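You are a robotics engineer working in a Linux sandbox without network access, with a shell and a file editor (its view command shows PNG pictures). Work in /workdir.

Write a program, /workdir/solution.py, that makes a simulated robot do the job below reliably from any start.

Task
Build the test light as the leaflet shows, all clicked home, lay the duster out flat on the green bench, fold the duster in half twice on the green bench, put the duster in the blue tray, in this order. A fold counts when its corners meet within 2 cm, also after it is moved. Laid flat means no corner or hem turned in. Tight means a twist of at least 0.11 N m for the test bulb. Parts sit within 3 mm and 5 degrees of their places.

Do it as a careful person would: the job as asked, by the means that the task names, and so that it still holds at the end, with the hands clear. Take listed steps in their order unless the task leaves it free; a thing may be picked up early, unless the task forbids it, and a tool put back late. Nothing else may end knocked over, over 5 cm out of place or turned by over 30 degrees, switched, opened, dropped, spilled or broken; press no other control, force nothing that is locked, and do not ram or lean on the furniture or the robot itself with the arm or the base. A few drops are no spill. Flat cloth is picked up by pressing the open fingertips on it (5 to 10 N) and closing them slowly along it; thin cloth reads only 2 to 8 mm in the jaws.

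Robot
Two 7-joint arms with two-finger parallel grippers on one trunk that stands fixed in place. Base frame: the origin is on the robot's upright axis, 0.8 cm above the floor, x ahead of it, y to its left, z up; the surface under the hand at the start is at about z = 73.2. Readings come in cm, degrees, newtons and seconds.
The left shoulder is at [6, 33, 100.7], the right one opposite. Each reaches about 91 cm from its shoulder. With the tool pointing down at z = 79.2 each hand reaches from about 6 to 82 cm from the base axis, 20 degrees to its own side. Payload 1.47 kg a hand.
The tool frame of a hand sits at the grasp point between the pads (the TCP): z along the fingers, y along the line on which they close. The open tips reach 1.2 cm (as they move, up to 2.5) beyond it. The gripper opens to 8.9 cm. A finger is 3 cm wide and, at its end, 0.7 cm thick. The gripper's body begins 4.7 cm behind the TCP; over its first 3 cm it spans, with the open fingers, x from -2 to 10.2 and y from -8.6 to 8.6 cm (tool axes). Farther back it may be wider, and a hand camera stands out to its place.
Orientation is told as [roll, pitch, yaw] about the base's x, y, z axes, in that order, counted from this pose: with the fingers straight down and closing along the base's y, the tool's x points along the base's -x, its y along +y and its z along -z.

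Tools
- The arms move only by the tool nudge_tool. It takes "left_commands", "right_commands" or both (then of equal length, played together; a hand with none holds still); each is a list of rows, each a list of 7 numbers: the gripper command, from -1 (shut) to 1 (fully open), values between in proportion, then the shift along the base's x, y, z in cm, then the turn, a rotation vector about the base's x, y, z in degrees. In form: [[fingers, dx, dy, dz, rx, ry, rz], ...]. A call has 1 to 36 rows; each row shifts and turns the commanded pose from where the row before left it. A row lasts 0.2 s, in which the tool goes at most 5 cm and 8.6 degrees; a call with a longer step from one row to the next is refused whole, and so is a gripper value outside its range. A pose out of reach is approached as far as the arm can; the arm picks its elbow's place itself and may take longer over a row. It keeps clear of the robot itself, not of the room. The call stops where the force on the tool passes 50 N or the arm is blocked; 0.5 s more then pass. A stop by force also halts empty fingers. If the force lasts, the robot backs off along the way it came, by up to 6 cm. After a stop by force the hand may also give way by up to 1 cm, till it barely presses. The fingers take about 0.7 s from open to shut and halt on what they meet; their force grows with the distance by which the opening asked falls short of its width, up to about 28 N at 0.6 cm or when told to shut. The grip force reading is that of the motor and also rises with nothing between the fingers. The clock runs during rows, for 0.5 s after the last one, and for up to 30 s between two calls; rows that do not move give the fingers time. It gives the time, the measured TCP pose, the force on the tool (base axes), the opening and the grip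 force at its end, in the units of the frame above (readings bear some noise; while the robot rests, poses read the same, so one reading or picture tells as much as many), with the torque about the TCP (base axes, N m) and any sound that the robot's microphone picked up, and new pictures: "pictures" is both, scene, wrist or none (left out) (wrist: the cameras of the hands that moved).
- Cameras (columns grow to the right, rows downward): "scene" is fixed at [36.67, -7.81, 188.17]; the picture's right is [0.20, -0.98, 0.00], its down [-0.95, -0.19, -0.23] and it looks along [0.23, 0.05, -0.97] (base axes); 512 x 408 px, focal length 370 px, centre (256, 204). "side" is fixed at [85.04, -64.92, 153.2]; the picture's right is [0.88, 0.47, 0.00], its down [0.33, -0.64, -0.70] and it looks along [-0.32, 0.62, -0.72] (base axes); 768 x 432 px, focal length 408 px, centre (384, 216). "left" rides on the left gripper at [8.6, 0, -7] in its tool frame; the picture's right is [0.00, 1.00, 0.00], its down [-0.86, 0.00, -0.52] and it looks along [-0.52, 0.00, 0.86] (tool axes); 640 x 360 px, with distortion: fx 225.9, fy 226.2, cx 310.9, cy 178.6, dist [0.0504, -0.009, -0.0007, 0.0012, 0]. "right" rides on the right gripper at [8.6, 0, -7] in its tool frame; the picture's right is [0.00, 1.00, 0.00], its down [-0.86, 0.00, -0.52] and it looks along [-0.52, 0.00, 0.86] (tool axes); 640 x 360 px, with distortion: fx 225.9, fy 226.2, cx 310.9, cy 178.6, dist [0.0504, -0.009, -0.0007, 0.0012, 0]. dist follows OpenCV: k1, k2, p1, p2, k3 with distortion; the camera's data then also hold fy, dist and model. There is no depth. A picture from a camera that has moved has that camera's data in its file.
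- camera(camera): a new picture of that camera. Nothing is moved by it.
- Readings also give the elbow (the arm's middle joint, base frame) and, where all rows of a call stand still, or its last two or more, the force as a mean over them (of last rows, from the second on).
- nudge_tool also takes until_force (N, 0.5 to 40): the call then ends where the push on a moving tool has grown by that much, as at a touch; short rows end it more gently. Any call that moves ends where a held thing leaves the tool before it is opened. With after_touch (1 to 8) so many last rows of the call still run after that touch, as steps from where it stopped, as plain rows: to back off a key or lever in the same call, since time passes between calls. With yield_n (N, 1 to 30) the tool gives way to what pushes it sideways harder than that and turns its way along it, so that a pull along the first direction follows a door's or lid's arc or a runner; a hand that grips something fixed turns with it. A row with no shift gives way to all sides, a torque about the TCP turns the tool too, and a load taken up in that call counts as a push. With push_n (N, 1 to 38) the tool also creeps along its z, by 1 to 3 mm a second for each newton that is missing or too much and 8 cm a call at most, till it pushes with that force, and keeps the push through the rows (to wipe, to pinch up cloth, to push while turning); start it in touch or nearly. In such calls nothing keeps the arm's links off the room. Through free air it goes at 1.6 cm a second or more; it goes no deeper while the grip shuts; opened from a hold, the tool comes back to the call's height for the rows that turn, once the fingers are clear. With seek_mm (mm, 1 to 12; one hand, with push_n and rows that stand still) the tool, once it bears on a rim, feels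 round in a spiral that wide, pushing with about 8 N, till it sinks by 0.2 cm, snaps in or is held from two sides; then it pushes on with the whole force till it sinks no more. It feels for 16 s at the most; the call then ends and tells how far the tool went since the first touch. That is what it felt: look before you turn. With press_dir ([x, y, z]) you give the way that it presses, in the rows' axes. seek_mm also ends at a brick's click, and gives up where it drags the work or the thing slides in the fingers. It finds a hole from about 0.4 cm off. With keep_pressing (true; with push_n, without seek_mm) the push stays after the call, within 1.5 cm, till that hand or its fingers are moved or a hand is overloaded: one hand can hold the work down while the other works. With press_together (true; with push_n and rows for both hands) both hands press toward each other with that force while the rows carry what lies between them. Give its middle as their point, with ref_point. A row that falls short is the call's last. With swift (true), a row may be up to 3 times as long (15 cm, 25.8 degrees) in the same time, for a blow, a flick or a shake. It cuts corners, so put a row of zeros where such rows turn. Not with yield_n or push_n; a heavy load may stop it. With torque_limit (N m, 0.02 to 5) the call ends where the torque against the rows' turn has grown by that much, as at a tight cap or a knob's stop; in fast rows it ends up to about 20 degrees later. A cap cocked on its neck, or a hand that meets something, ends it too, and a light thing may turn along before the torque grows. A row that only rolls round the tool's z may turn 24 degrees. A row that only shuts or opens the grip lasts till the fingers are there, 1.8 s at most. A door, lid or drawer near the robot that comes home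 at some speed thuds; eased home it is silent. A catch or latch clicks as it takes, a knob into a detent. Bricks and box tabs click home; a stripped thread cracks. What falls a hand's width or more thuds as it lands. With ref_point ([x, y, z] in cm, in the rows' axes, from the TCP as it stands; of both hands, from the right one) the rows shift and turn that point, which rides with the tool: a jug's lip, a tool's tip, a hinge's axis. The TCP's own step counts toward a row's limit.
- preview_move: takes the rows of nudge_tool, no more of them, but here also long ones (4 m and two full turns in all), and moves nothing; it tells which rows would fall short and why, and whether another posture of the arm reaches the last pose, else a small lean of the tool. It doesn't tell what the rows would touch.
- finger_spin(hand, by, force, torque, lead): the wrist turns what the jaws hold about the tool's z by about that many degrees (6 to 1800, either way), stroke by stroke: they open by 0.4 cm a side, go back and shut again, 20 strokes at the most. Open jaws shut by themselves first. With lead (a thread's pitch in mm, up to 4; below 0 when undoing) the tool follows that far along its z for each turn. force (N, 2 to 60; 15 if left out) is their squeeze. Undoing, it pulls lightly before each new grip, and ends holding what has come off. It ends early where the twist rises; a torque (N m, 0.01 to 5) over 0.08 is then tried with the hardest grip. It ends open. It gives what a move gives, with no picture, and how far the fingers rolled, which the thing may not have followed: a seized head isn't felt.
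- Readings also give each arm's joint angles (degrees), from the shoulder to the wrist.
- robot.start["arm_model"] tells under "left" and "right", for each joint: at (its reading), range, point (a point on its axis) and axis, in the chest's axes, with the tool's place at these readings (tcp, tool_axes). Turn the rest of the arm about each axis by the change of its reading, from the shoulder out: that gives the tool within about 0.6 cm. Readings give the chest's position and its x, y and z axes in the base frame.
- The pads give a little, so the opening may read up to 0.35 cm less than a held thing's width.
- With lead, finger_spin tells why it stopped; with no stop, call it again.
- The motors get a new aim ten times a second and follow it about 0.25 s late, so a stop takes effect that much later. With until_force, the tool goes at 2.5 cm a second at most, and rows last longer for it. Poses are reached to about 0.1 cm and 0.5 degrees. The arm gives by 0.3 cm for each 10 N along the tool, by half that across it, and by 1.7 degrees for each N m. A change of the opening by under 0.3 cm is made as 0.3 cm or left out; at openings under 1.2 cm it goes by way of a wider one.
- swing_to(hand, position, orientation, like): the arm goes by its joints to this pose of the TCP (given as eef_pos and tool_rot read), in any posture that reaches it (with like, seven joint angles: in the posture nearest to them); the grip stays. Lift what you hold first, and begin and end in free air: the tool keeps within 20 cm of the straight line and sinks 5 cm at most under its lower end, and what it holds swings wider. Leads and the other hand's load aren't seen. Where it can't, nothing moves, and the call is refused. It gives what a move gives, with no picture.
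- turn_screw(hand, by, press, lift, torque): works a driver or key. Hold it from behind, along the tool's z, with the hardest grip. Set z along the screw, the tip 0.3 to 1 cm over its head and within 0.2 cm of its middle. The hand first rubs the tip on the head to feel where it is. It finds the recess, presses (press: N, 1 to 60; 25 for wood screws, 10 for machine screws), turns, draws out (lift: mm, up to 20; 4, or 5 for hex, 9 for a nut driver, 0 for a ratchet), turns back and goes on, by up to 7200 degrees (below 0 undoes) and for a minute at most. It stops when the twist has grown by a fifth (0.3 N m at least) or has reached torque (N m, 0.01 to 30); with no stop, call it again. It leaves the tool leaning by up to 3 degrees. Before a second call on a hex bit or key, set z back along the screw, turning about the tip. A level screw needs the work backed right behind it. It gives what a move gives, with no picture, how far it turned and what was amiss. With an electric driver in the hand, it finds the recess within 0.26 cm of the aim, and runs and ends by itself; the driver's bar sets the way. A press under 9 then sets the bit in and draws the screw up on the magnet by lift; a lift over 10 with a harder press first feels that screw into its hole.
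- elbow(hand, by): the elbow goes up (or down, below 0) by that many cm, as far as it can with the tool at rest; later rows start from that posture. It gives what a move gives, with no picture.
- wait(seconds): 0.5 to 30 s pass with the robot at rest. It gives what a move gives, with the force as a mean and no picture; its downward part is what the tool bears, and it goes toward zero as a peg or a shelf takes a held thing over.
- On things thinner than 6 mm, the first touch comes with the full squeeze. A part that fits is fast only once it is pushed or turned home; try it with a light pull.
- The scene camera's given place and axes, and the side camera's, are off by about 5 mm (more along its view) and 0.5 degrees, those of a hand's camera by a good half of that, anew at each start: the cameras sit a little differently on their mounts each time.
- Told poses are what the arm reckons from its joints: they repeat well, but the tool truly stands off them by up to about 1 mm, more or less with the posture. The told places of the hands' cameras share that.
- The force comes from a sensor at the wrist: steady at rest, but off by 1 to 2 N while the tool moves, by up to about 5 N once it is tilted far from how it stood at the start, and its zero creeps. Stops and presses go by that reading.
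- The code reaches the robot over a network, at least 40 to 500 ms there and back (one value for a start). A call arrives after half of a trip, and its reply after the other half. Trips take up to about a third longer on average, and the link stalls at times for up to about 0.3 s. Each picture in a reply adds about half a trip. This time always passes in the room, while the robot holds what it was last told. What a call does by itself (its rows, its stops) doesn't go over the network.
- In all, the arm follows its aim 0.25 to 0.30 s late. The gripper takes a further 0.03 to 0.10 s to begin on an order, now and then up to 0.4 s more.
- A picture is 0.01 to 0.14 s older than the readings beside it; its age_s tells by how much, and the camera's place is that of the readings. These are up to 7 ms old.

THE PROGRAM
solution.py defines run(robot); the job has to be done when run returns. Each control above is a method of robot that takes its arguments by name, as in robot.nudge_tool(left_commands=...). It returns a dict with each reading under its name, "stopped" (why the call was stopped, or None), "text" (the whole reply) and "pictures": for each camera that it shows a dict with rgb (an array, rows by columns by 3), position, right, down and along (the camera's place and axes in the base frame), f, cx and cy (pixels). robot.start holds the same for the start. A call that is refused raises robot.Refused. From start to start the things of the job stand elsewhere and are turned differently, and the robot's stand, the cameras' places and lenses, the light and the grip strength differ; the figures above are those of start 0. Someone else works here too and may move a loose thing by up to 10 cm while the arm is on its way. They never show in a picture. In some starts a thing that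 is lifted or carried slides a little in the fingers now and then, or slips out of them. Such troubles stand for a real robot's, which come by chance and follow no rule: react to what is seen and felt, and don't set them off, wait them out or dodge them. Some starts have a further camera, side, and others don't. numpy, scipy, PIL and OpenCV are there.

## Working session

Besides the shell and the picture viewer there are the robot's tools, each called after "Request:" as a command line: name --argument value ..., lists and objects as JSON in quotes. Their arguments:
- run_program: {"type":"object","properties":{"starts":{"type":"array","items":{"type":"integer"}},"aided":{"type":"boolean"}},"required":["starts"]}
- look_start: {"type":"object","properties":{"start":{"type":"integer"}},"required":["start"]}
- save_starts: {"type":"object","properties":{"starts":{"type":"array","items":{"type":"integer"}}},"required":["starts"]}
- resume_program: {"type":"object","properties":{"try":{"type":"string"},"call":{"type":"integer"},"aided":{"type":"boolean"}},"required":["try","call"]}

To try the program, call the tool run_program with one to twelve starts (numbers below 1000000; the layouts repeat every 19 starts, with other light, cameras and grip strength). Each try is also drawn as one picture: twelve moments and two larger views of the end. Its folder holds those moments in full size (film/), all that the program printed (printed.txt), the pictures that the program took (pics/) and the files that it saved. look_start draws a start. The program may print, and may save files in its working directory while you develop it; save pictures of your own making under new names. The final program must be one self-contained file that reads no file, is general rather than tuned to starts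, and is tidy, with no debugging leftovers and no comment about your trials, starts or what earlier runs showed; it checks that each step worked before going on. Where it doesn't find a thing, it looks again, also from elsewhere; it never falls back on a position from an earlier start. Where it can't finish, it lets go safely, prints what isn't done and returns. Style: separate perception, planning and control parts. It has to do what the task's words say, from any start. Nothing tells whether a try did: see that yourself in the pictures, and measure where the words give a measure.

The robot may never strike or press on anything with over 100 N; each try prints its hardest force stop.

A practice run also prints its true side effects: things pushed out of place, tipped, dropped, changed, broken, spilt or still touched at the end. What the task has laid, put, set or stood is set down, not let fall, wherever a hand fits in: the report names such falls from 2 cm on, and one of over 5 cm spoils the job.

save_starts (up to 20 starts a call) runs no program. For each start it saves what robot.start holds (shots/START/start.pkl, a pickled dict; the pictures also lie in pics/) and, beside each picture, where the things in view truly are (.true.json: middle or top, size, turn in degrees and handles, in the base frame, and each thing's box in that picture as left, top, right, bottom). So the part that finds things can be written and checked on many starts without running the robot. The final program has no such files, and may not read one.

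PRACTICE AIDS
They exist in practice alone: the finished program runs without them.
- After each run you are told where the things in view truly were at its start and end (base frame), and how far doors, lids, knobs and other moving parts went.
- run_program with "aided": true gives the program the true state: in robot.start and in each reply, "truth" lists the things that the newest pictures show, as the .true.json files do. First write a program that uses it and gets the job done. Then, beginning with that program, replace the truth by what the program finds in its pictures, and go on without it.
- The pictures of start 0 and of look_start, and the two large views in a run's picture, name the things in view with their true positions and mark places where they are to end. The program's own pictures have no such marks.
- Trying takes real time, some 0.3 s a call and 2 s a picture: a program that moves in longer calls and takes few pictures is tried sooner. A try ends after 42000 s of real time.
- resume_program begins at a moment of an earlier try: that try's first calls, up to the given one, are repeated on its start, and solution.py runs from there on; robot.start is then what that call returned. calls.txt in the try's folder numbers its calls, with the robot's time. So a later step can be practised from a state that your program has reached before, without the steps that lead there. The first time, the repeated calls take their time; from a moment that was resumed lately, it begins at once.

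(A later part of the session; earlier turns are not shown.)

```bash
cd /workdir && ls runs/168_start116/pics runs/168_start116/v; cat runs/168_start116/calls.txt runs/168_start116/log.txt | cut -c1-150; cat runs/168_start128/calls.txt runs/168_start128/log.txt | cut -c1-150;  python dev/s0.py $(ls shots | sort -n | tr '\n' ' ') 2>&1 | cut -c1-120
```

```text
runs/168_start116/pics:
000_left.json
000_left.png
000_right.json
000_right.png
000_scene.json
000_scene.png
000_side.json
000_side.png
001_scene.json
001_scene.png
002_left.json
002_left.png
003_right.json
003_right.png

runs/168_start116/v:
000_init.pkl
001_init.pkl
1 0.2 s camera
2 0.7 s camera
3 1.2 s camera
4 7.1 s swing_to
5 8.9 s elbow
  11    elbow #5 l [  21  -22  -19  129   -7   72 -175]
  11 PRINT #5 Stopped because there is no clear way for the hand. Not done: fit the bulb holder; fit the skirt ring; fit the test bulb; fit the switch
  11 PRINT #5 The left hand isn't parked: there is no clear way for the hand.
1 0.1 s camera
2 0.4 s camera
3 0.6 s camera
4 4.1 s elbow
5 8.0 s swing_to
   7    elbow #4 r [  16  -22  -12  122   -4   80 -174]
   7 PRINT #4 Stopped because there is no clear way for the hand. Not done: fit the bulb holder; fit the skirt ring; fit the test bulb; fit the switch
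   9 PRINT #5 The right hand isn't parked: there is no clear way for the hand.
0 0 0.82 [ 0.4  0.2 -0.2] 1 [-22. -60.] [50. 68.] 9776 28 ok z36 c3.0 e15 ok z35 c3.0 e86
1 1 0.84 [ 0.2  0.8 -0.1] -1 [-23. -60.] [50. 67.] 9690 28 ok z33 c3.0 e42 ok z25 c3.0 e90
2 2 0.82 [-0.6 -0.5  0.4] -0 [-22. -60.] [48. 67.] 9172 28 ok z31 c3.0 e25 ok z33 c3.0 e79
3 3 0.81 [-1.2  0.8  0.8] -2 [-23. -60.] [50. 69.] 9292 28 ok z33 c3.0 e28 ok z25 c3.0 e88
4 4 0.84 [ 0.3 -0.2 -0.2] -0 [-23. -60.] [48. 69.] 9689 28 ok z33 c3.0 e19 ok z28 c3.0 e89
5 5 0.86 [ 0.  -0.5 -0.3] 1 [-22. -60.] [48. 67.] 10994 28 ok z27 c3.0 e10 ok z26 c3.0 e78
6 6 0.84 [-0.4  0.7  0.7] 0 [-22. -60.] [48. 67.] 9803 28 ok z26 c3.0 e10 ok z30 c3.0 e78
7 7 0.86 [ 0.4  0.1 -0.6] -2 [-22. -60.] [50. 70.] 10886 28 ok z31 c3.0 e14 ok z26 c3.0 e91
8 8 0.85 [-1.2  1.2  2. ] 1 [-22. -60.] [48. 67.] 9234 28 ok z28 c3.0 e15 ok z28 c3.0 e80
9 9 0.83 [-0.6 -0.2  0.2] -1 [-23. -60.] [49. 69.] 9856 28 ok z25 c3.0 e41 ok z35 c3.0 e93
10 10 0.84 [ 0.6  0.4 -1. ] -1 [-24. -60.] [50. 69.] 9875 28 ok z33 c3.0 e32 ok z26 c3.0 e86
11 11 0.80 [-0.3  0.3  0.6] -1 [-22. -60.] [48. 69.] 9577 28 ok z34 c3.0 e29 ok z34 c3.0 e88
12 12 0.84 [-0.2 -0.   0.3] 1 [-23. -60.] [48. 67.] 10436 28 ok z30 c3.0 e9 ok z30 c3.0 e77
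13 13 0.75 [ 0.7 -0.3 -1. ] -2 [-24. -60.] [51. 70.] 9831 28 ok z31 c3.0 e13 ok z26 c3.0 e87
14 14 0.84 [ 0.2 -0.2 -0.7] 1 [-24. -60.] [49. 68.] 9677 28 ok z35 c3.0 e9 ok z31 c3.0 e87
15 15 0.80 [ 0.4  0.2 -0.7] 1 [-23. -60.] [50. 69.] 9479 28 ok z31 c3.0 e22 ok z28 c3.0 e84
16 16 0.87 [ 0.3 -0.2 -0.2] 0 [-23. -60.] [49. 68.] 12116 28 ok z32 c3.0 e39 ok z32 c3.0 e84
17 17 0.80 [ 0.1 -0.3 -0.1] 3 [-22. -60.] [50. 67.] 9461 28 ok z30 c3.0 e13 ok z29 c3.0 e77
18 18 0.82 [-0.1  0.1 -0.3] -1 [-24. -60.] [50. 67.] 10266 28 ok z32 c3.0 e24 ok z27 c3.0 e86
19 0 0.76 [ 0.4  0.2 -0.2] -2 [-24. -60.] [50. 68.] 9756 28 ok z36 c3.0 e18 ok z33 c3.0 e80
20 1 0.85 [-0.3  0.3  0.5] -1 [-20. -60.] [48. 68.] 10120 28 ok z34 c3.0 e48 ok z31 c3.0 e92
22 3 0.82 [-0.  -0.1 -0.6] -2 [-24. -60.] [50. 69.] 9471 28 ok z31 c3.0 e27 ok z35 c3.0 e90
36 17 0.81 [ 0.1 -0.3 -0.1] -3 [-25. -60.] [49. 69.] 11599 28 ok z25 c3.0 e25 ok z32 c3.0 e80
38 0 0.81 [-0.1  0.2  0. ] 1 [-22. -60.] [50. 69.] 9482 28 ok z34 c3.0 e22 ok z32 c3.0 e88
58 1 0.87 [-0.1  0.   0.6] -1 [-22. -60.] [49. 68.] 11252 28 ok z25 c3.0 e12 ok z26 c3.0 e85
77 1 0.78 [ 1.2  0.1 -1.9] 2 [-25. -60.] [52. 69.] 9980 28 ok z36 c3.0 e40 ok z33 c3.0 e99
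78 2 0.85 [-0.1  0.1 -0.2] -0 [-19. -60.] [48. 68.] 9335 28 ok z28 c3.0 e15 ok z33 c3.0 e81
79 3 0.81 [-0.6  0.3  0. ] -2 [-25. -60.] [50. 68.] 9933 28 ok z29 c3.0 e26 ok z35 c3.0 e86
80 4 0.83 [-0.2  0.3  0. ] -0 [-23. -60.] [49. 67.] 9543 28 ok z30 c3.0 e22 ok z31 c3.0 e79
81 5 0.88 [-0.6  0.4  0.2] 1 [-22. -60.] [48. 68.] 12156 28 ok z30 c3.0 e15 ok z25 c3.0 e81
82 6 0.82 [0.1 0.2 0.2] 0 [-22. -60.] [46. 67.] 9256 28 ok z28 c3.0 e14 ok z28 c3.0 e80
83 7 0.76 [ 0.6  0.7 -1.2] -2 [-25. -60.] [49. 70.] 9952 28 ok z37 c3.0 e11 ok z31 c3.0 e88
84 8 0.81 [-0.8 -0.3  0.3] 1 [-22. -60.] [49. 67.] 9219 28 ok z29 c3.0 e13 ok z34 c3.0 e79
85 9 0.86 [-0.6 -0.2  0.4] -1 [-23. -60.] [48. 68.] 9231 28 ok z35 c3.0 e33 ok z33 c3.0 e93
86 10 0.84 [ 0.1 -0.1 -0.2] -1 [-24. -60.] [48. 69.] 9726 28 ok z31 c3.0 e25 ok z28 c3.0 e94
87 11 0.85 [ 0.3 -0.1 -0.2] -1 [-23. -60.] [48. 68.] 9561 28 ok z30 c3.0 e30 ok z31 c3.0 e89
88 12 0.78 [-0.2 -0.  -0.2] 1 [-22. -60.] [49. 68.] 9951 28 ok z29 c3.0 e12 ok z30 c3.0 e74
89 13 0.81 [ 0.3  0.2 -0.7] 1 [-22. -60.] [50. 68.] 9206 28 ok z35 c3.0 e12 ok z35 c3.0 e82
90 14 0.83 [ 0.2 -0.2 -1.2] 1 [-23. -60.] [52. 68.] 9903 28 ok z37 c3.0 e14 ok z27 c3.0 e82
92 16 0.85 [-0.6  0.   0.7] 0 [-22. -60.] [48. 68.] 10445 28 ok z31 c3.0 e17 ok z30 c3.0 e84
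96 1 0.87 [-0.6  0.1 -0.4] -1 [-23. -60.] [50. 70.] 10477 28 ok z31 c3.0 e19 ok z34 c3.0 e86
115 1 0.84 [ 0.1 -0.2 -0.9] -1 [-23. -60.] [50. 71.] 9745 28 ok z35 c3.0 e50 ok z32 c3.0 e94
116 2 0.80 [ 0.4 -0.4 -0.1] -0 [-19. -60.] [48. 67.] 8974 28 ok z28 c3.0 e16 ok z27 c3.0 e83
117 3 0.85 [ 0.6 -0.  -0.4] 1 [-22. -60.] [48. 66.] 9914 28 ok z26 c3.0 e20 ok z31 c3.0 e86
118 4 0.84 [-0.2  0.3 -0.2] -0 [-23. -60.] [48. 68.] 9599 28 ok z33 c3.0 e13 ok z31 c3.0 e92
122 8 0.77 [-1.2  1.2  1.8] 1 [-19. -60.] [48. 68.] 9613 28 ok z25 c3.0 e16 ok z26 c3.0 e84
123 9 0.81 [-0.1 -0.1  0.5] -1 [-23. -60.] [48. 70.] 9577 28 ok z28 c3.0 e41 ok z30 c3.0 e91
124 10 0.77 [ 0.1 -0.1  0.7] -1 [-22. -60.] [48. 67.] 9104 28 ok z27 c3.0 e20 ok z24 c3.0 e88
125 11 0.84 [-0.3  0.3  0.9] -1 [-22. -60.] [48. 67.] 8935 28 ok z34 c3.0 e24 ok z29 c3.0 e82
127 13 0.82 [0.3 0.2 0.6] 1 [-23. -60.] [49. 68.] 9217 28 ok z35 c3.0 e12 ok z30 c3.0 e84
128 14 0.81 [ 0.2 -0.2 -0.8] 1 [-22. -60.] [48. 67.] 10017 28 ok z29 c3.0 e14 ok z34 c3.0 e82
129 15 0.81 [ 1.  -0.3 -1.1] 1 [-24. -60.] [48. 68.] 9259 28 ok z30 c3.0 e29 ok z28 c3.0 e80
131 17 0.82 [-0.4  0.2  0.6] -3 [-25. -60.] [48. 69.] 10149 28 ok z33 c3.0 e20 ok z34 c3.0 e85
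132 18 0.75 [ 0.8  0.8 -0.6] -1 [-23. -60.] [49. 69.] 9907 28 ok z33 c3.0 e26 ok z30 c3.0 e89
133 0 0.79 [-0.1  0.2  0. ] 1 [-24. -60.] [49. 67.] 9700 28 ok z35 c3.0 e22 ok z25 c3.0 e81
134 1 0.81 [ 0.2  0.3 -1.1] 2 [-23. -60.] [50. 68.] 9834 28 ok z37 c3.0 e50 ok z26 c3.0 e111
135 2 0.80 [-0.1  0.1  0. ] -0 [-22. -60.] [48. 67.] 9541 28 ok z31 c3.0 e14 ok z29 c3.0 e80
136 3 0.74 [-0.6  0.3  0. ] -2 [-24. -60.] [50. 69.] 10009 28 ok z28 c3.0 e27 ok z29 c3.0 e91
137 4 0.83 [-0.7 -0.3  1. ] -0 [-22. -60.] [48. 67.] 9519 28 ok z30 c3.0 e19 ok z34 c3.0 e82
138 5 0.89 [-0.5 -0.1  0.4] 1 [-22. -60.] [48. 67.] 12692 28 ok z31 c3.0 e22 ok z33 c3.0 e82
139 6 0.80 [ 1.  -0.4 -1. ] 0 [-23. -60.] [50. 70.] 9554 28 ok z31 c3.0 e18 ok z35 c3.0 e83
140 7 0.76 [ 0.9 -0.4 -2.6] -2 [-26. -60.] [50. 72.] 10301 28 ok z37 c3.0 e14 ok z38 c3.0 e80
141 8 0.84 [-0.3  0.2 -0.2] 1 [-23. -60.] [48. 68.] 10378 28 ok z26 c3.0 e8 ok z31 c3.0 e84
153 1 0.86 [-0.1  0.  -0.3] -1 [-24. -60.] [48. 69.] 10481 28 ok z34 c3.0 e21 ok z27 c3.0 e86
1900 0 0.84 [-0.1  0.2 -0.6] -2 [-23. -60.] [50. 68.] 9513 28 ok z30 c3.0 e29 ok z28 c3.0 e80
1903 3 0.79 [ 0.5 -0.5 -0.8] -2 [-23. -60.] [50. 70.] 10175 28 ok z32 c3.0 e33 ok z30 c3.0 e100
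1917 17 0.71 [-0.9  1.7  1.2] -3 [-23. -60.] [48. 68.] 8961 28 ok z23 c3.0 e25 ok z26 c3.0 e84
```

```bash
cd /workdir && cat > /tmp/e.py <<'E'
import sys; sys.path.insert(0,'dev')
from ed import *
sub('60','''        self.raise_elbow(drift=45)
        with''','''        with''')
sub('60','''            except Refusal:
                self.follow(space, space.route(self, goal, opening or self.opening, load, direct=False), load)''','''            except (NoWay, Refusal):
                self.raise_elbow(drift=45)
                self.follow(space, space.route(self, goal, opening or self.opening, load, direct=False), load)''')
sub('45','''                postures = hand.arm.follow(joints, hand.frame @ np.array(hand.way(pose, top, 1.5)))''','''                postures = hand.arm.follow(joints, hand.frame @ np.array(hand.way(pose, top, 1.5)) if rise else ())''')
E
python /tmp/e.py; ./build.sh; cat src/20_view.py | sed -n 1,124p; cat > /tmp/d5.py <<'E'
import sys; sys.path.insert(0,'dev')
from lib import *
def edge2(views, outward, rough):
    reaches = np.arange(rough - 6, rough + 6, 0.1)
    places = at_height(reaches[:, None, None] * outward + np.arange(-10, 60, 0.2)[:, None] * np.abs(outward[::-1]), 0)
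    drops = np.zeros(len(reaches) - 1)
    for view in (view for view in views if view.eye[:2] @ outward < rough - 1):
        is_seen = ndimage.minimum_filter1d(view.sample(view.unhidden, places), 9, axis=0)
        drops -= np.sum(np.diff(view.sample(view.colours["green"], places), axis=0) * is_seen[1:], 1)
    return reaches[np.argmax(np.convolve(drops, [1, 2, 3, 3, 2, 1], "valid")) + 3] if drops.any() else rough
for k in sorted(map(int,os.listdir('shots'))):
    class R: start=pickle.load(open('shots/%d/start.pkl'%k,'rb'))
    c=Workcell(Link(R)); P=R.start['pictures']; F=true_frame(shot_truth(k))
    views=[View(P[h.side],View.told_pose(P[h.side]),h.pose,h.opening) for h in c.hands]+[View(P['scene'],View.told_pose(P['scene']))]; views=[v.placed_in(F) for v in views]
    lo,hi=bench_extent(views); print(k,'%.0f %.1f %.1f | %.0f %.1f %.1f;'%(-lo[0],bench_edge(views,-BACK,-lo[0]),edge2(views,-BACK,-lo[0]),hi[1],bench_edge(views,BACK[::-1],hi[1]),edge2(views,BACK[::-1],hi[1])),end='\n' if k%3==0 else '  ')
E
python /tmp/d5.py
```

```text
# ======================================================================================
# Perception
# ======================================================================================


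class View:
    """One picture with the camera that took it, placed in the work frame."""

    def __init__(self, picture, pose, tool=None, opening=None):
        self.rgb = np.ascontiguousarray(picture["rgb"])
        self.focal = np.array([picture["f"], picture.get("fy", picture["f"])])
        self.centre = np.array([picture["cx"], picture["cy"]])
        self.distortion = np.array(picture.get("dist", np.zeros(5)), float)
        self.pose, self.tool, self.opening = pose, tool, opening

    @staticmethod
    def told_pose(picture):
        axes = np.column_stack([picture["right"], picture["down"], picture["along"]])
        return pose_of(picture["position"], turn(turn_vector(axes)))

    def placed_in(self, frame):
        """The same view, told in another frame."""
        view = copy(self)
        view.pose, view.tool = inverse(frame) @ self.pose, None if self.tool is None else inverse(frame) @ self.tool
        return view

    @property
    def eye(self):
        return self.pose[:3, 3]

    def project(self, points):
        local = (np.asarray(points, float) - self.eye) @ self.pose[:3, :3]
        x, y = np.moveaxis(local[..., :2] / np.maximum(local[..., 2:], 0.2), -1, 0)
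        k1, k2, p1, p2, k3 = self.distortion
        r = np.minimum(x * x + y * y, 4)
        gain = 1 + r * (k1 + r * (k2 + r * k3)) + 2 * np.clip(p1 * y + p2 * x, -0.1, 0.1)
        return np.stack([x * gain + p2 * r, y * gain + p1 * r], -1) * self.focal + self.centre

    def rays(self, pixels):
        flat = ((np.asarray(pixels, float) - self.centre) / self.focal).reshape(-1, 1, 2)
        ideal = cv2.undistortPoints(flat, np.eye(3), self.distortion).reshape(np.shape(pixels))
        return unit(at_height(ideal, 1)) @ self.pose[:3, :3].T

    def on_level(self, pixels, z):
        """Where the pixels' rays meet the level plane at height z."""
        rays = self.rays(pixels)
        return self.eye + rays * (z - self.eye[2]) / np.minimum(rays[..., 2:], -1e-3)

    @cached_property
    def unhidden(self):
        """1 where the picture shows the room, 0 where the hand's own fingers are in the way."""
        mask = np.ones(self.rgb.shape[:2], np.uint8)
        if self.tool is not None:
            for corners, side in itertools.product(gripper_boxes(self.opening)[:5], (1, -1)):
                pixels = self.project(apply(self.tool, box(*corners) * [1, side, 1]))
                cv2.fillConvexPoly(mask, cv2.convexHull(np.clip(pixels, -4000, 4000).astype(np.int32)), 0)
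        return cv2.erode(mask, np.ones((9, 9), np.uint8), borderValue=0).astype(np.float32)

    @cached_property
    def colours(self):
        """A mask for each colour name. Colours are judged against the bench's green, which evens out the light."""
        red, green, blue = np.moveaxis(np.log(cv2.GaussianBlur(self.rgb.astype(np.float32), (0, 0), 0.7) + 6), -1, 0)
        shades = np.stack([red - green, blue - green, green])
        bench = np.all(np.abs(shades[:2] + 0.24) < 0.22, 0) & (shades[0] + shades[1] < -0.25) & (green > 3.6)
        usual = np.median(shades[:, bench], 1) if bench.sum() > 2000 else np.array([-0.17, -0.21, 4.75])
        warmth, blueness, light = shades - usual[:, None, None]
        masks = {"green": (warmth < 0.115 + 0.12 * np.minimum(light + 0.7, 0)) & (np.abs(blueness + 0.08) < 0.32),
                 "blue": (blueness - warmth > 0.45) & (light > -1.8),
                 "red": (warmth > 0.8) & (warmth + light > -0.6) & (blueness > -0.4),
                 "yellow": (blueness < -0.4) & (warmth + 0.3 * blueness < 0.33)}
        rest = ~np.any(list(masks.values()), 0)
        masks["wood"] = rest & (warmth > 0.42) & (blueness < -0.1) & (light > -1.0)
        masks["brown"] = rest & ~(masks["wood"] & (light > 3 * blueness - 0.1)) & ((warmth > 0.25) & (light < 0.1) | (light < -1.7))
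        masks["black"] = rest & (warmth < 0.28) & (light < np.minimum(6 * (blueness - 0.13), 0).clip(-0.8))
        masks["pale"] = rest & (warmth < 0.34) & (np.abs(blueness) < 0.25) & (light > -0.85)
        masks["pale"] = masks["pale"] * np.where(masks["black"], 0.4, 1)
        mirroring = (warmth < 0.36) & (light < surroundings(light) - 0.8)
        masks["black"] = fill_marks(masks["black"] | mirroring, masks["yellow"])
        return {name: (mask * self.unhidden).astype(np.float32) for name, mask in masks.items()}

    def sample(self, image, points, outside=0.0):
        """Values of an image of this view at the given points."""
        pixels = self.project(points).astype(np.float32)
        table = pixels.reshape(-1, pixels.shape[-2], 2)
        values = cv2.remap(image, table, None, cv2.INTER_LINEAR, borderValue=(outside,) * 4)
        return values.reshape(pixels.shape[:-1] + image.shape[2:])

    def window(self, points, margin):
        """Left, top, width and height of the part of the picture round the points."""
        pixels = np.clip(self.project(points), -margin, np.array(self.rgb.shape[1::-1]) + margin)
        return tuple(int(v) for v in (*(pixels.min(0) - margin), *(np.ptp(pixels, axis=0) + 2 * margin)))

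    def silhouette(self, pieces, window):
        """How much of each pixel of the window the convex pieces cover."""
        canvas = np.zeros((4 * window[3], 4 * window[2]), np.uint8)
        pixels = np.clip((self.project(np.concatenate(pieces)) - window[:2]) * 4 + 1.5, -1e4, 1e4)
        for corners in np.split(np.round(16 * pixels).astype(np.int32), np.cumsum([len(p) for p in pieces])[:-1]):
            cv2.fillConvexPoly(canvas, cv2.convexHull(corners), 255, shift=4)
        return cv2.resize(canvas, window[2:], interpolation=cv2.INTER_AREA) / np.float32(255)

    def outside(self, pieces, margin=2):
        """1 in all pixels that are clear of the convex pieces by the margin."""
        if not len(pieces):
            return np.ones_like(self.unhidden)
        covered = self.silhouette(pieces, (0, 0, *self.unhidden.shape[::-1]))
        return cv2.erode(1 - covered, np.ones((2 * margin + 1,) * 2))


def surroundings(light):
    """The usual brightness round each pixel."""
    small = cv2.resize(np.clip(50 * (light + 3), 0, 255).astype(np.uint8), None, fx=0.25, fy=0.25, interpolation=cv2.INTER_AREA)
    return cv2.resize(cv2.medianBlur(small, 31), light.shape[::-1]) / 50 - 3


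def fill_marks(mask, marks):
    """The mask with those of its holes filled that hold a mark."""
    holes, _ = ndimage.label(ndimage.binary_fill_holes(ndimage.binary_closing(mask, iterations=2)) & ~mask)
    return mask | (holes > 0) & np.isin(holes, holes[marks])


def cut_out(image, window):
    return cv2.warpAffine(image, np.float32([[1, 0, -window[0]], [0, 1, -window[1]]]), window[2:])


0 22 22.5 22.5 | 68 68.0 68.0;
1 22 22.0 22.0 | 70 67.8 67.8;  2 23 22.6 22.6 | 68 66.8 66.8;  3 24 23.5 23.5 | 69 69.1 69.1;
4 22 22.5 22.6 | 68 68.3 68.3;  5 22 22.0 22.0 | 68 66.5 66.5;  6 23 22.5 22.5 | 70 68.0 68.0;
7 22 20.3 22.5 | 68 68.0 68.0;  8 23 23.0 23.0 | 68 68.8 68.8;  9 23 23.1 23.1 | 68 68.3 68.3;
10 22 22.5 22.5 | 68 68.4 68.4;  11 23 22.5 22.5 | 70 68.6 68.6;  12 22 22.7 22.7 | 68 67.9 67.9;
13 23 22.2 22.2 | 68 67.9 67.9;  14 22 18.8 17.3 | 68 68.6 68.6;  15 23 23.0 23.0 | 69 69.3 69.3;
16 24 22.1 22.1 | 68 67.7 67.7;  17 23 23.0 23.0 | 68 68.0 68.0;  18 24 23.5 23.5 | 68 66.8 66.8;
19 22 22.5 22.5 | 70 69.5 69.5;  20 23 20.7 18.2 | 69 68.7 68.7;  22 24 22.1 22.1 | 68 67.5 67.5;  36 24 21.9 18.2 | 68 68.4 68.4;
38 23 23.0 23.0 | 69 69.0 69.0;  58 22 22.0 22.0 | 68 68.1 68.1;  77 23 23.0 23.0 | 68 68.1 68.1;  78 22 18.8 18.3 | 68 67.7 67.7;
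79 24 24.0 24.0 | 68 68.3 68.3;  80 24 23.0 23.1 | 69 67.5 67.5;  81 23 23.2 23.2 | 68 68.2 68.2;
82 24 22.1 22.2 | 68 67.5 67.5;  83 24 23.5 23.5 | 69 69.0 69.0;  84 23 22.8 22.8 | 68 67.9 67.9;
85 23 22.6 22.6 | 68 67.4 67.4;  86 22 22.5 22.5 | 68 68.3 68.3;  87 22 21.9 21.9 | 68 67.6 67.6;
88 24 21.8 21.8 | 68 68.9 68.9;  89 24 23.5 23.5 | 68 68.3 68.3;  90 22 21.8 21.8 | 69 67.8 67.8;
92 23 22.9 22.9 | 69 68.4 68.4;  96 24 23.4 23.4 | 68 68.9 68.9;
115 24 22.5 22.5 | 69 68.2 68.2;  116 22 18.8 19.1 | 68 67.0 67.0;  117 22 22.6 22.7 | 68 66.5 66.5;
118 23 23.1 23.2 | 68 68.0 68.0;  122 23 20.5 22.7 | 70 67.8 67.8;  123 22 22.5 22.5 | 70 69.8 69.8;
124 22 21.3 21.3 | 69 66.8 66.8;  125 22 21.8 21.8 | 68 67.2 67.2;  127 22 22.0 22.0 | 68 68.7 68.7;  128 23 22.5 22.5 | 68 66.8 66.8;  129 22 22.5 22.5 | 68 67.6 67.6;
131 23 23.0 23.0 | 68 68.1 68.1;  132 22 22.1 22.1 | 70 69.5 69.5;
133 23 23.0 23.0 | 68 67.9 67.9;  134 22 22.6 22.6 | 69 68.0 68.0;  135 22 22.3 22.3 | 68 67.2 67.2;
136 24 23.2 23.2 | 68 68.6 68.6;  137 24 22.9 23.0 | 68 67.6 67.6;  138 24 23.5 23.5 | 69 67.7 67.7;
139 22 21.9 22.0 | 68 67.1 67.1;  140 24 23.5 23.5 | 68 68.4 68.4;  141 23 19.5 23.0 | 68 68.1 68.1;
153 24 23.5 23.5 | 68 68.6 68.6;
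1900 22 22.5 22.5 | 68 66.5 66.5;  1903 23 22.1 22.1 | 68 67.5 67.5;  1917 24 23.5 23.5 | 70 70.1 70.1;
```

```bash
cd /workdir && cat > /tmp/e.py <<'E'
import sys; sys.path.insert(0,'dev')
from ed import *
block('28','''    reaches = np.arange(rough - 4, rough + 4, 0.1)''','''

def find_clutter''','''    reaches = np.arange(rough - 2.7, rough + 4, 0.1)
    places = at_height(reaches[:, None, None] * outward + np.arange(-10, 60, 0.2)[:, None] * np.abs(outward[::-1]), 0)
    drops = np.zeros(len(reaches) - 1)
    for view in (view for view in views if view.eye[:2] @ outward < rough - 1):
        is_seen = ndimage.minimum_filter1d(view.sample(view.unhidden, places), 9, axis=0)
        drops -= np.sum(np.diff(view.sample(view.colours["green"], places), axis=0) * is_seen[1:], 1)
    drops = np.convolve(drops, [1, 2, 3, 3, 2, 1], "valid")
    return reaches[np.argmax(drops) + 3] if drops.max() > 60 else rough
''')
E
python /tmp/e.py; ./build.sh; python /tmp/d5.py | tr ';' '\n' | awk 'NF>5 && ($3<21.5||$3>23.6||$7<66.6||$7>69.6)'; grep -n "" runs/168_start145/log.txt | sed -n '17,200p' | grep -v "stroke\|latch\|heard" | cut -c1-170
```

```text
  5 22 22.0 22.0 | 68 66.5 66.5
79 24 24.0 24.0 | 68 68.3 68.3
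  117 22 22.5 22.7 | 68 66.5 66.5
  122 23 23.0 22.7 | 70 70.6 67.8
  123 22 22.5 22.5 | 70 69.8 69.8
124 22 21.3 21.3 | 69 66.8 66.8
1900 22 22.5 22.5 | 68 66.5 66.5
  1917 24 23.5 23.5 | 70 70.1 70.1
17: 262  set True 3 [-0.04 -0.1   0.3 ] [-0.08  0.12  0.6 ]
18: 273  pressed #128 [-0.03 -0.03 -0.03]
19: 273 STATE holder #128 t244
20: 281 inspect #135 v31 t ring True [-16.82 -11.43   0.9 ] t0 y-90 true [-16.93 -11.47   0.84] t0
21: 281  plan right 0>0 w4.6 o6.4 grip[0.   0.   2.49] to [0.  5.2]
22: 292  took #142 4.56
23: 300  over #147 v33 [ 0.01 -0.01  3.74] true [-0.03  5.17  8.54] t0
24: 304  set True 1 [0.04 0.02 0.01] [-0.04 -0.2   0.5 ]
25: 316 inspect #158 v35 t ring True [-0.1   5.13  5.08] t3 y0 true [-0.03  5.17  4.84] t0
26: 316 STATE ring #158 t289
27: 328 inspect #166 v37 t bulb True [15.14 -6.26  1.93] t80 y66 true [15.12 -6.14  1.84] t80
28: 328  plan right 45>35 w4.5 o6.3 grip[0.   0.6  6.41] to [0.  5.2]
29: 339  took #173 4.48
30: 349  over #178 v39 [-0.    0.03  2.93] true [-0.15  3.47 11.54] t19
31: 356  set True 3 [ 0.01 -0.05  1.07] [ 0.2  -0.04  0.7 ]
32: 385 inspect #202 v44 t bulb True [0.4  5.5  6.63] t2 y-89 true [-0.37  3.91  7.84] t80
33: 385  plan right 2>0 w4.5 o6.3 grip[-0.   0.   6.6] to [0.  5.2]
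34: 394  took #209 4.56
35: 402  over #214 v46 [-0.01 -0.05  2.94] true [ 1.44  4.38 12.74] t79
36: 406  set False 1 [ 0.02 -0.04 -1.12] [ 0.02  0.1  -0.3 ]
37: 415  over #221 v47 [0.01 0.02 1.45] true [-0.57  3.95  9.34] t80
38: 417  set True 1 [ 0.05 -0.03 -0.07] [0.04 0.2  0.7 ]
39: 447 inspect #244 v52 t bulb True [0.28 5.46 6.6 ] t2 y-88 true [-0.57  3.95  7.84] t81
40: 447  plan right 2>0 w4.5 o6.3 grip[-0.  -0.   6.6] to [0.  5.2]
41: 456 PRINT #251 The test bulb: the fingers met something; looking again.
42: 466 inspect #260 v55 t bulb True [0.46 6.01 6.77] t2 y-87 true [-0.36  4.52  7.74] t75
43: 466  plan right 2>0 w4.5 o6.3 grip[ 0.  -0.   6.6] to [0.  5.2]
44: 478  took #267 4.67
45: 485  over #272 v57 [-0.05  0.02  2.96] true [ 0.92  3.77 12.64] t75
46: 489  set False 1 [ 0.02  0.01 -1.07] [-0.08  0.12  0.  ]
47: 497  over #279 v58 [-0.    0.01  1.51] true [-0.26  4.5   9.24] t74
48: 500  set True 1 [0.02 0.03 0.01] [-0.25 -0.26  0.7 ]
49: 511 inspect #290 v60 t bulb True [0.68 6.01 6.77] t2 y-89 true [-0.16  4.49  7.74] t74
50: 511  plan right 2>0 w4.5 o6.3 grip[-0.   0.   6.6] to [0.  5.2]
51: 520  took #297 4.64
52: 527  over #302 v62 [-0.08 -0.01  2.96] true [ 0.94  3.87 12.64] t75
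53: 531  set False 1 [-0.01 -0.   -1.09] [-0.1   0.02 -0.1 ]
54: 539  over #309 v63 [-0.01 -0.02  1.49] true [0.03 4.45 9.24] t73
55: 541  set True 1 [ 0.03 -0.01  0.01] [0.25 0.26 0.8 ]
56: 552 inspect #320 v65 t bulb True [0.8  6.07 6.77] t2 y-92 true [0.03 4.45 7.74] t74
57: 552  plan right 2>0 w4.5 o6.3 grip[0.  0.  6.6] to [0.  5.2]
58: 559 PRINT #326 The test bulb: the fingers met something; looking again.
59: 568 inspect #334 v68 t bulb True [0.86 6.16 6.75] t3 y-94 true [0.05 4.55 7.84] t73
60: 568  plan right 3>0 w4.5 o6.3 grip[ 0.  -0.   6.6] to [0.  5.2]
61: 577 PRINT #340 The test bulb: the fingers met something; looking again.
62: 602 inspect #358 v74 t bulb True [0.81 6.08 6.8 ] t1 y-90 true [-0.05  4.57  7.84] t73
63: 602  plan right 1>0 w4.5 o6.3 grip[-0.  -0.   6.6] to [0.  5.2]
64: 611  took #366 4.61
65: 621  over #371 v76 [-0.02 -0.04  2.97] true [ 1.33  6.44 12.54] t74
66: 625  set False 1 [ 0.01 -0.03 -1.04] [-0.02 -0.1  -0.1 ]
67: 636  over #378 v77 [-0.02  0.01  1.49] true [0.11 4.33 9.24] t73
68: 639  set True 1 [-0.02  0.03  0.03] [ 0.2  -0.04  0.5 ]
69: 666 inspect #399 v82 t bulb True [0.77 5.93 6.76] t2 y-90 true [0.13 4.43 7.84] t74
70: 666  plan right 0>2 w4.5 o6.3 grip[ 0.03 -0.01  6.6 ] to [0.  5.2]
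71: 675  took #407 4.4
72: 684  over #412 v84 [-0.04  0.02  2.97] true [ 0.95  6.62 12.54] t72
73: 689  set False 1 [ 0.02 -0.01 -1.08] [-0.16  0.23  0.1 ]
74: 699  over #419 v85 [ 0.01 -0.02  1.47] true [0.11 4.33 9.24] t74
75: 702  set True 1 [ 0.03 -0.01  0.04] [0.12 0.08 0.6 ]
76: 729 inspect #440 v90 t bulb True [0.86 5.86 6.83] t2 y-89 true [0.13 4.43 7.84] t74
77: 729  plan right 2>1 w4.5 o6.3 grip[ 0.02 -0.01  6.6 ] to [0.  5.2]
78: 741  took #448 4.35
79: 747  over #453 v92 [-0.02 -0.05  2.97] true [-0.73  3.68 12.54] t72
80: 751  set False 1 [-0.   -0.02 -1.09] [-0.08  0.12  0.1 ]
81: 758  over #460 v93 [0.01 0.02 1.53] true [0.23 4.41 9.34] t74
82: 761  set True 1 [0.06 0.02 0.02] [ 0.06 -0.22  0.7 ]
83: 772 inspect #471 v95 t bulb True [0.25 4.44 8.01] t72 y-110 true [0.23 4.41 7.84] t74
84: 772  plan right 33>39 w4.5 o6.3 grip[0.11 0.66 6.36] to [0.  5.2]
85: 778 PRINT #475 The test bulb: it has moved; looking again.
86: 788 inspect #483 v98 t bulb True [0.32 4.52 8.2 ] t78 y-112 true [0.23 4.41 7.84] t74
87: 788  plan right 33>45 w4.5 o6.3 grip[0.16 0.72 6.3 ] to [0.  5.2]
88: 796  took #490 4.4
89: 803  over #494 v100 [ 0.02 -0.03  2.97] true [ 0.12  5.45 11.34] t6
90: 817  set True 3 [-0.43 -0.19  0.3 ] [ 0.18 -0.14  1.1 ]
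92: 830 inspect #508 v102 t bulb True [-0.01  5.11  9.1 ] t1 y-179 true [-0.03  5.17  8.64] t0
104: 959  wring #560 True [0.   0.15 0.16 0.21]
106: 960 STATE bulb #561 t950
107: 970 inspect #569 v104 switch True [-6.42 -6.31  1.15] t0 y-97 true [-6.49 -6.33  1.04] t0
108: 973  plan right 0>0 w4.0 o5.8 grip[ 0.   -0.6   3.26] to [ 0.  -0.5]
109: 988  took #576 4.0
110: 999  over #581 v106 [-0.03  0.02  2.09] true [-0.09 -0.51  5.34] t0
111:1002  set True 1 [-0.01  0.06  0.16] [0.15 0.28 0.6 ]
113:1026  pressed #597 [ 0.01 -0.16 -0.12]
114:1026 STATE switch #597 t1022
115:1038 inspect #606 v108 bridge True [ 5.3  13.92  0.46] t28 y-170 true [ 5.01 14.09  0.64] t90
116:1071  plan right None
117:1075  plan left 28>0 w3.6 o5.4 grip[-0.21 -1.11  3.31] to [ 2.  -5.8]
118:1128 inspect #630 v113 bridge True [ 5.09 14.21  0.7 ] t90 y109 true [ 5.01 14.12  0.64] t90
119:1132  plan left 0>0 w3.6 o5.4 grip[0.   1.9  3.12] to [-8.3 18.1]
120:1153 PRINT #637 The fuse bridge: it isn't in the fingers; looking again.
121:1165 inspect #643 v115 bridge False [ 5.09 14.21  0.7 ] t90 y109 true [ 5.46 15.96  0.64] t90
122:1182 survey #656 v119 False [('inal', -13, 10), ('neon', 17, 4)]
123:1234 survey #695 v131 True [('inal', -13, 10), ('neon', 17, 4)]
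124:1302 survey #733 v143 True [('inal', -13, 10), ('neon', 17, 4)]
125:1319 inspect #742 v145 bridge False [ 2.   -5.8   3.28] t0 y90 true [ 5.46 15.94  0.64] t90
126:1319 PRINT #742 Stopped because the fuse bridge is nowhere to be seen. Not done: fit the fuse bridge; fit the probe terminal; fit the pilot neon; lay the duster flat,
```

```bash
cd /workdir && sed -i 's/rough - 2.7, rough + 4/rough - 3, rough + 4/' src/28_bench.py && cat src/26_parts.py && python - <<'E'
import sys; sys.path.insert(0,'dev')
from lib import *
fs=sorted(glob.glob('runs/168_start145/v/*')); ims=[]
for i,p in [(41,(0,5,8)),(42,(0,5,8)),(43,(0,5,8)),(50,(0,5,8)),(106,(5,14,0)),(107,(5,14,0)),(111,(5,14,0)),(112,(5,14,0)),(113,(5,14,0)),(114,(5,14,0))]:
    v=loadv(fs[i]); ims.append(cv2.getRectSubPix(v.rgb[...,::-1].copy(),(200,200),tuple(v.project(p))))
cv2.imwrite('m.png',np.vstack([np.hstack(ims[:5]),np.hstack(ims[5:])]))
E
```

```text
class Finder:
    """Fits a part's silhouette to the pixels of its colour in some views."""

    def __init__(self, part, views, alike=(), covers=()):
        """`alike` are pieces of other things that may look like the part; `covers` are pieces that may hide it."""
        self.part, self.layers = part, []
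        for view in views:
            counted = view.unhidden * view.outside(alike)
            own, green = view.colours[part.colour] * counted, view.colours["green"]
            counted *= np.maximum(view.outside(covers), own + green > 0)
            evidence = own - (own == 0) * (0.3 + 0.7 * green) * counted
            self.layers.append((view, own, counted, cv2.GaussianBlur(evidence, (0, 0), 1.2)))

    def overlap(self, pose):
        pieces, total = self.part.at(pose), 0
        for view, _, _, evidence in self.layers:
            window = view.window(np.concatenate(pieces), 1)
            total += np.vdot(view.silhouette(pieces, window), cut_out(evidence, window))
        return float(total)

    def quality(self, pose):
        """1 where the silhouettes are full of the part's colour and there is none round them; 0 for no likeness."""
        pieces, sums = self.part.at(pose), np.full((2, 2), 1e-6)
        for view, own, counted, _ in self.layers:
            margin = int(0.7 * view.focal[0] / length(view.eye - pose[:3, 3])) + 2
            window = view.window(np.concatenate(pieces), margin)
            inside, own, counted = view.silhouette(pieces, window), cut_out(own, window), cut_out(counted, window)
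            around = cv2.dilate(inside, np.ones((2 * margin, 2 * margin))) - cv2.dilate(inside, np.ones((3, 3)))
            telling = np.maximum(own > 0, 0.5 + 0.5 * cut_out(view.colours["green"], window))
            sums += [[np.vdot(inside, own), np.vdot(inside, counted * telling)],
                     [np.vdot(around, own), np.vdot(around, counted)]]
        return sums[0, 0] / (sums[0, 1] + 10) - 2 * sums[1, 0] / (sums[1, 1] + 10)

    def refine(self, pose, resting=True, stride=0.4):
        """The best pose near the given one: slid and turned on its support, or else free in space."""
        middle, per_cm = self.part.middle(pose), 100 / self.part.size.max()
        free = [0, 1, 5] if resting else list(range(6))
        if resting and self.part.is_round and abs(pose[2, 2]) > 0.99:
            free = [0, 1]

        def moved(values):
            change = np.eye(6)[:, free] @ values
            return pose_of(middle + change[:3], turn(change[3:] * per_cm)) @ shifted(pose, -middle)

        simplex = np.vstack([np.zeros(len(free)), stride * np.eye(len(free))])
        return moved(optimize.minimize(lambda values: -self.overlap(moved(values)), simplex[0], method="Nelder-Mead",
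                                       options={"initial_simplex": simplex, "xatol": stride / 30, "fatol": np.inf}).x)

    def marks(self, pose):
        """Above 0 if the face that would be the part's top shows its bore, strip or rocker; below 0 if it is plain."""
        spots = grid((-1, -1), (1, 1), 0.1).reshape(-1, 2)
        spots = spots[length(spots) <= (1 if self.part.is_round else 2)]
        points = apply(pose, at_height(spots * (0.45 * self.part.size[:2] - 0.22), self.part.size[2] - 0.05))
        slope, total = at_height(spots, 1), 0
        for view, *_ in self.layers:
            sight = view.eye - points.mean(0)
            if unit(sight) @ pose[:3, 2] > 0.02 * max(length(sight), 17) and view.sample(view.unhidden, points).min() == 1:
                shades = np.log(view.sample(view.rgb, points) + 40.0)
                contrast = np.std(shades - slope @ np.linalg.lstsq(slope, shades)[0])
                own, green = (view.sample(view.colours[name], points) for name in (self.part.colour, "green"))
                total += min(contrast / 0.024 - 2, 1 - 10 * np.mean(green > own) + 5 * np.mean(own + green == 0))
        return np.clip(total, -1, 1) * self.part.is_marked

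    def fit(self, place):
        """The likeliest way in which the part rests at about that place, and by how much it beats the next one."""
        poses = []
        for tilt in self.part.tilts:
            yaws = [0] if self.part.is_round and tilt in (0, 180) else range(0, 360, 30)
            guesses = [raised(self.part.resting(place, yaw, tilt), support(place)) for yaw in yaws]
            poses.append(self.refine(max(guesses, key=self.overlap), stride=self.part.size.max() / 5))
            if 0 < tilt < 180:
                poses.append(self.refine(self.part.reversed(poses[-1])))
        overlaps = np.array([self.overlap(pose) for pose in poses])
        scores = overlaps / np.abs(overlaps).max(initial=1) + 0.12 * np.array([self.marks(pose) for pose in poses])
        return poses[np.argmax(scores)], np.diff(np.sort(np.r_[-1, scores]))[-1]

    def search(self, low, high):
        """Poses within the rectangle at which the part may lie, the likeliest first."""
        cell, radius = 0.3, self.part.size.mean() / 2
        places = grid(low, high, cell)
        points = at_height(places, support(places) + self.part.size.min() * 0.6)
        own, counted = (sum(layer[0].sample(layer[k], points) for layer in self.layers) for k in (1, 2))
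        share = own / np.maximum(counted, 1)
        near, far = (ndimage.gaussian_filter(share, spread * radius / cell, mode="nearest") for spread in (0.8, 2))
        blobs = near - 1.5 * far
        peaks = (blobs == ndimage.maximum_filter(blobs, int(2 * radius / cell))) & (blobs > 0.03)
        poses = [self.fit(place)[0] for place in places[peaks][np.argsort(-blobs[peaks])[:8]]]
        return [pose for pose in sorted(poses, key=self.quality, reverse=True) if self.quality(pose) > 0.3]
```

View /workdir/m.png

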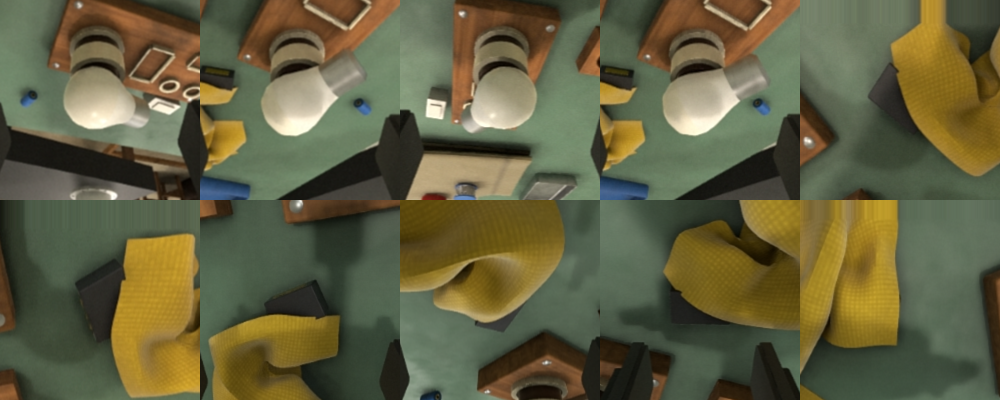

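```bash
cd /workdir && cat src/50_grasp.py
```

```text
@dataclass
class Transfer:
    """How one hand takes a part and sets it down elsewhere."""

    start: np.ndarray
    goal: np.ndarray
    grip: np.ndarray  # The tool's pose in the part's frame.
    width: float
    opening: float
    into_seat: bool


def closing_lines(part, pose):
    """The nearly level directions in which the jaws can close on the part, each with its width."""
    axes = pose[:3, :3].T
    if not part.is_round:
        lines = list(zip(axes, part.size))
    elif abs(axes[2, 2]) > 0.85:
        lines = [(unit(np.cross(axes[2], at_height(heading(angle), 0))), part.size[0]) for angle in range(0, 180, 15)]
    else:
        across = unit(np.cross(axes[2], UP))
        lines = [(across, part.size[0]), (axes[2], part.size[2])]
        if part is BULB:
            lines = [(turn(axes[2] * roll) @ across, part.size[0]) for roll in (0, 18, -18, 30, -30)]
    return [(side * line, width) for line, width in lines for side in (1, -1) if abs(line[2]) < 0.52]


class TransferPlanner:
    """Plans the next step that brings a part nearer to its seat."""

    PITCHES = (0, 8, -8, 16, -16, 24, -24, 33, -33, 45, 52, 57, 61)

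    def __init__(self, scene, hand, part, pose):
        self.scene, self.hand, self.part, self.pose = scene, hand, part, pose
        self.space = scene.space(without=[part], more=[hand.stands])

    def progress(self, next_hand):
        """Straight into the seat if the part is upright; else stood up or, from upside down, laid down. Or None."""
        tilt, axis = tilt_of(self.pose), self.pose[:3, 2]
        transfer = self.search(lambda line: [axis], None) if tilt < 40 or self.part is BULB else None
        if transfer or tilt < 10 or self.part is BULB:
            return transfer
        if tilt > 130:
            return self.search(lambda line: [np.cross(line, axis), np.cross(axis, line)], self.free_spots(next_hand))
        return self.search(lambda line: [axis], self.free_spots(next_hand))

    def relocations(self, next_hand):
        """Transfers that only move the part to another spot, or turn it round there."""
        for spot in self.free_spots(next_hand):
            transfer = self.search(lambda line: [UP], [spot])
            if transfer and np.abs(apply(transfer.goal, self.part.corners) - apply(self.pose, self.part.corners)).max() > 1:
                yield transfer

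    def step(self, next_hand):
        """A transfer that is progress, or else one after which the next hand can make progress. Or None."""
        return self.progress(next_hand) or next(
            (transfer for transfer in self.relocations(next_hand)
             if TransferPlanner(self.scene, next_hand, self.part, transfer.goal).progress(next_hand)), None)

    def free_spots(self, next_hand):
        """A few roomy places on the bench, within easy reach of the hand that is to go on from there."""
        places = grid((self.scene.low[0] + 5, -14), (19, 32), 1.5).reshape(-1, 2)
        places = places[support(places) == 0]
        footprints = cKDTree(self.space.points[:, :2])
        behind = places - heading(next_hand.outward(places)) * np.array([6, 12])[:, None, None]
        costs = (length(places - self.pose[:2, 3]) / 30 - np.minimum(footprints.query(places)[0], 7)
                 - np.minimum(footprints.query(behind)[0].min(0), 7) / 2 + np.maximum(self.scene.low[0] + 14 - places[:, 0], 0) / 3)
        for hand in (self.hand, next_hand):
            costs += np.maximum(np.abs(length(places - hand.shoulder[:2]) - 54) - 10, 0) / 3
        spots = []
        for place in places[np.argsort(costs)]:
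            if len(spots) < 5 and footprints.query(place)[0] > 3.5 and all(length(place - spot) > 6 for spot in spots):
                spots.append(place)
        return [(spot, self.righting_costs(next_hand, spot)) for spot in spots]

    def righting_costs(self, hand, spot):
        """How hard it is to stand up a part that lies on the spot, for each direction in which its foot may point."""
        yaws = range(0, 360, 15)
        picks = np.array([tips_at(at_height(spot, 1.5), attitude(yaw, heading(yaw) * 57)) for yaw in yaws])
        costs = np.maximum(*(self.space.strain(hand, raised(picks, dz)) for dz in (0, 4)))
        gaps = self.space.clearance(picks, self.part.size[0] + 1.8)
        costs += np.where(gaps > 0.5, 2 * np.maximum(2 - gaps, 0), np.inf)
        return dict(zip(yaws, costs + 3 * np.isinf(np.roll(costs, 1) + np.roll(costs, -1))))

    def pad_pose(self, rotation, width, upward, floor, offset=0.0, lift=0.0):
        """The tool pose that grips the part with the pads clear of its support, both now and when `upward` is up.

        Also tells how far inside the pads' edges the part's grip point lies.
        """
        corners, line = apply(self.pose, self.part.corners), rotation[:, 1]
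        height = self.part.grip_height if tilt_of(self.pose) < 130 else self.part.size[2] - self.part.grip_height
        point = apply(self.pose, UP * height)
        point += line * ((self.part.middle(self.pose) - point) @ line)
        tips = point + rotation @ [offset, 0, 1.3 - lift]
        for direction, gap in ((UP, 0.15 + lift), (upward, floor)):
            lowest = tips @ direction - np.abs(direction @ rotation[:, :2]) @ [PAD_HALF_WIDTH, width / 2 + 1.4]
            tips += direction * max((corners @ direction).min() + gap - lowest, 0)
        across, _, along = (tips - point) @ rotation
        return tips_at(tips, rotation, width), min(along, PAD_HALF_WIDTH - abs(across))

    def clear_pick(self, rotation, width, upward, floor, least_depth):
        """The best pose, opening and cost of a grip in this attitude, or None if no such grip is clear."""
        best = None
        for lift, offset, slack in itertools.product((0, 0.35, 0.7), (0, 0.6, -0.6, 1.1, -1.1, 1.42, -1.42), (1.8, 0.9)):
            pick, depth = self.pad_pose(rotation, width, upward, floor, offset, lift)
            cost = 2 * max(0.9 - depth, 0) + 1.5 * abs(offset) + lift + 1.8 - slack
            if depth > least_depth and (best is None or cost < best[2]):
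                gap = self.space.clearance([raised(pick, dz) for dz in (0, 1.5, 3.5)], width + slack).min()
                cost += 4 * max(0.8 - gap, 0)
                if gap > 0.15 and (best is None or cost < best[2]):
                    best = pick, width + slack, cost
        return best

    def goals(self, righting, spots):
        """Poses in which the part may be set down after that turn, each with a cost."""
        part, rotation = self.part, righting @ self.pose[:3, :3]
        if spots is None:
            first = bearing(part.seat[:3, 0]) - bearing(rotation[:, 0])
            return [(pose_of(part.seat[:3, 3], turn(UP * (first + yaw)) @ rotation), 0)
                    for yaw in range(0, 360, 15 if part.is_round else 180)]
        goals, lies = [], abs(rotation[2, 2]) < 0.5
        for rank, (spot, yaws) in enumerate(spots):
            for yaw, cost in yaws.items():
                turned = turn(UP * (yaw - bearing(-rotation[:, 2]))) @ rotation
                place = at_height(spot - turned[:2, 2] * part.size[2] / 2, -(part.corners @ turned[2]).min())
                goals.append((pose_of(place, turned), 0.5 * rank + (cost if lies else 0)))
        return goals

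    def search(self, stance, spots):
        """The best transfer to one of the spots, or into the seat if there are none.

        `stance` gives, for a closing line, the directions that may point up afterwards.
        """
        floor = self.part.seat_floor if spots is None else min(0.15, self.part.grip_height - 1.5)
        least_depth = 0.75 * (spots is None and self.part is BULB)  # A globe shifts in a shallower grip.
        attitudes = []
        for (line, width), pitch in itertools.product(closing_lines(self.part, self.pose), self.PITCHES):
            fingers = turn(line * pitch) @ unit(line * line[2] - UP)
            for upward in stance(line):
                lean = np.degrees(np.arccos(np.clip(-fingers @ upward, -1, 1)))
                if abs(line @ upward) < 0.52 and lean < (26 if spots is None and self.part is not BULB else 62):
                    rotation = np.column_stack([np.cross(line, fingers), line, fingers])
                    cost = (abs(pitch) + lean) / (12 if spots is None else 30) + 3 * abs(line[2])
                    attitudes.append(((rotation, width, upward, floor), cost))
        if not attitudes:
            return None
        picks = np.array([self.pad_pose(*grip)[0] for grip, _ in attitudes])
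        efforts = np.maximum(*(self.space.strain(self.hand, raised(picks, dz)) for dz in (0, 4)))
        efforts += [cost for _, cost in attitudes]
        stack = [HOLDER, RING, BULB]
        room = self.scene.space(stack if self.part in stack else [self.part], board=False) if spots is None else self.space
        best, lowest = None, np.inf
        for index in np.argsort(efforts):
            grip = attitudes[index][0]
            found = efforts[index] + 0.5 < lowest and self.clear_pick(*grip, least_depth)
            if not found:
                continue
            pick, opening, cost = found
            goals = self.goals(Rotation.align_vectors([UP], [grip[2]])[0].as_matrix(), spots)
            places = np.array([goal @ inverse(self.pose) @ pick for goal, _ in goals]).reshape(-1, 4, 4)
            costs = [efforts[index] + cost + extra for _, extra in goals]
            options = np.stack([places, raised(places, 2), raised(places, 4)], 1)
            choice, cost = room.best(self.hand, options, costs, grip[1] + 0.9, 0.2, 0.8, lowest)
            if choice is not None:
                best = Transfer(self.pose, goals[choice][0], inverse(self.pose) @ pick, grip[1], opening, spots is None)
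                lowest = cost
        return best


def plan_drag(scene, hand, part):
    """From where to where the closed fingertips can drag a hemmed-in part by its top, or None."""
    space, pose = scene.space(without=[part]), scene.poses[part]
    points = apply(pose, part.skin)
    top = points[points[:, 2] > points[:, 2].max() - 0.1].mean(0)
    options, costs = [], []
    for angle, offset, flip in itertools.product(range(0, 360, 15), (0, 1.2), (0, 180)):
        way = at_height(heading(angle), 0)
        gaps = [space.tree.query(points + way * far)[0].min() for far in (0, 0.4, 1, 2)]
        if gaps == sorted(gaps) and gaps[0] < 3 and top[0] + 2 * way[0] > min(top[0], scene.low[0] + 7):
            press = tips_at(top + way * offset, attitude(angle + flip))
            options.append([press, shifted(press, way * (1.8 - offset)), raised(press, 3)])
            costs.append(offset + 3 * (2 + gaps[0] - gaps[-1]))
    choice, _ = space.best(hand, options, costs, 0, 0.15, 0.5)
    return None if choice is None else options[choice][:2]


def plan_press(space, hand, point, opening):
    """A pose with the fingertips on the point, upright or leaning sideways so that their edge stays level."""
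    poses, costs = [], []
    for azimuth, lean in itertools.product(range(0, 360, 15), (0, 8, -8, 16, -16)):
        side = heading(azimuth + 90)
        edge = at_height(side * 0.5 * np.sign(lean), np.radians(abs(lean)) * (0.7 + opening / 2))
        poses.append(tips_at(point + edge, attitude(azimuth, side * lean), opening))
        costs.append(abs(lean) / 5)
    poses = np.array(poses)
    choice, _ = space.best(hand, np.stack([poses, raised(poses, 2)], 1), costs, opening, 0.4)
    if choice is None:
        raise Mishap("the hand can't get at the part to press it")
    return poses[choice]


def plan_stroke(space, hand, globe):
    """The attitudes of the longest clockwise turn that the hand can make round the bulb's globe, 8 degrees apart."""
    outward = hand.outward(globe)
    for lean in (0, 8, 16, 24):
        rotations = turn(np.arange(136, -137, -8)[:, None] * UP) @ attitude(outward, heading(outward) * lean)
        poses = globe_grip(globe, rotations)
        free = np.isfinite(space.strain(hand, raised(poses, 1))) & (space.clearance(raised(poses, -1), 6.5) > 0.5)
        runs, count = ndimage.label(free)
        longest = runs == np.argmax(np.bincount(runs)[1:]) + 1 if count else free
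        if longest.sum() > 14:
            return rotations[longest]
    raise Mishap("the hand has no room to turn the bulb")


def globe_grip(globe, rotation):
    return tips_at(globe + 1.4 * rotation[..., 2], rotation, 2 * GLOBE_RADIUS)
```

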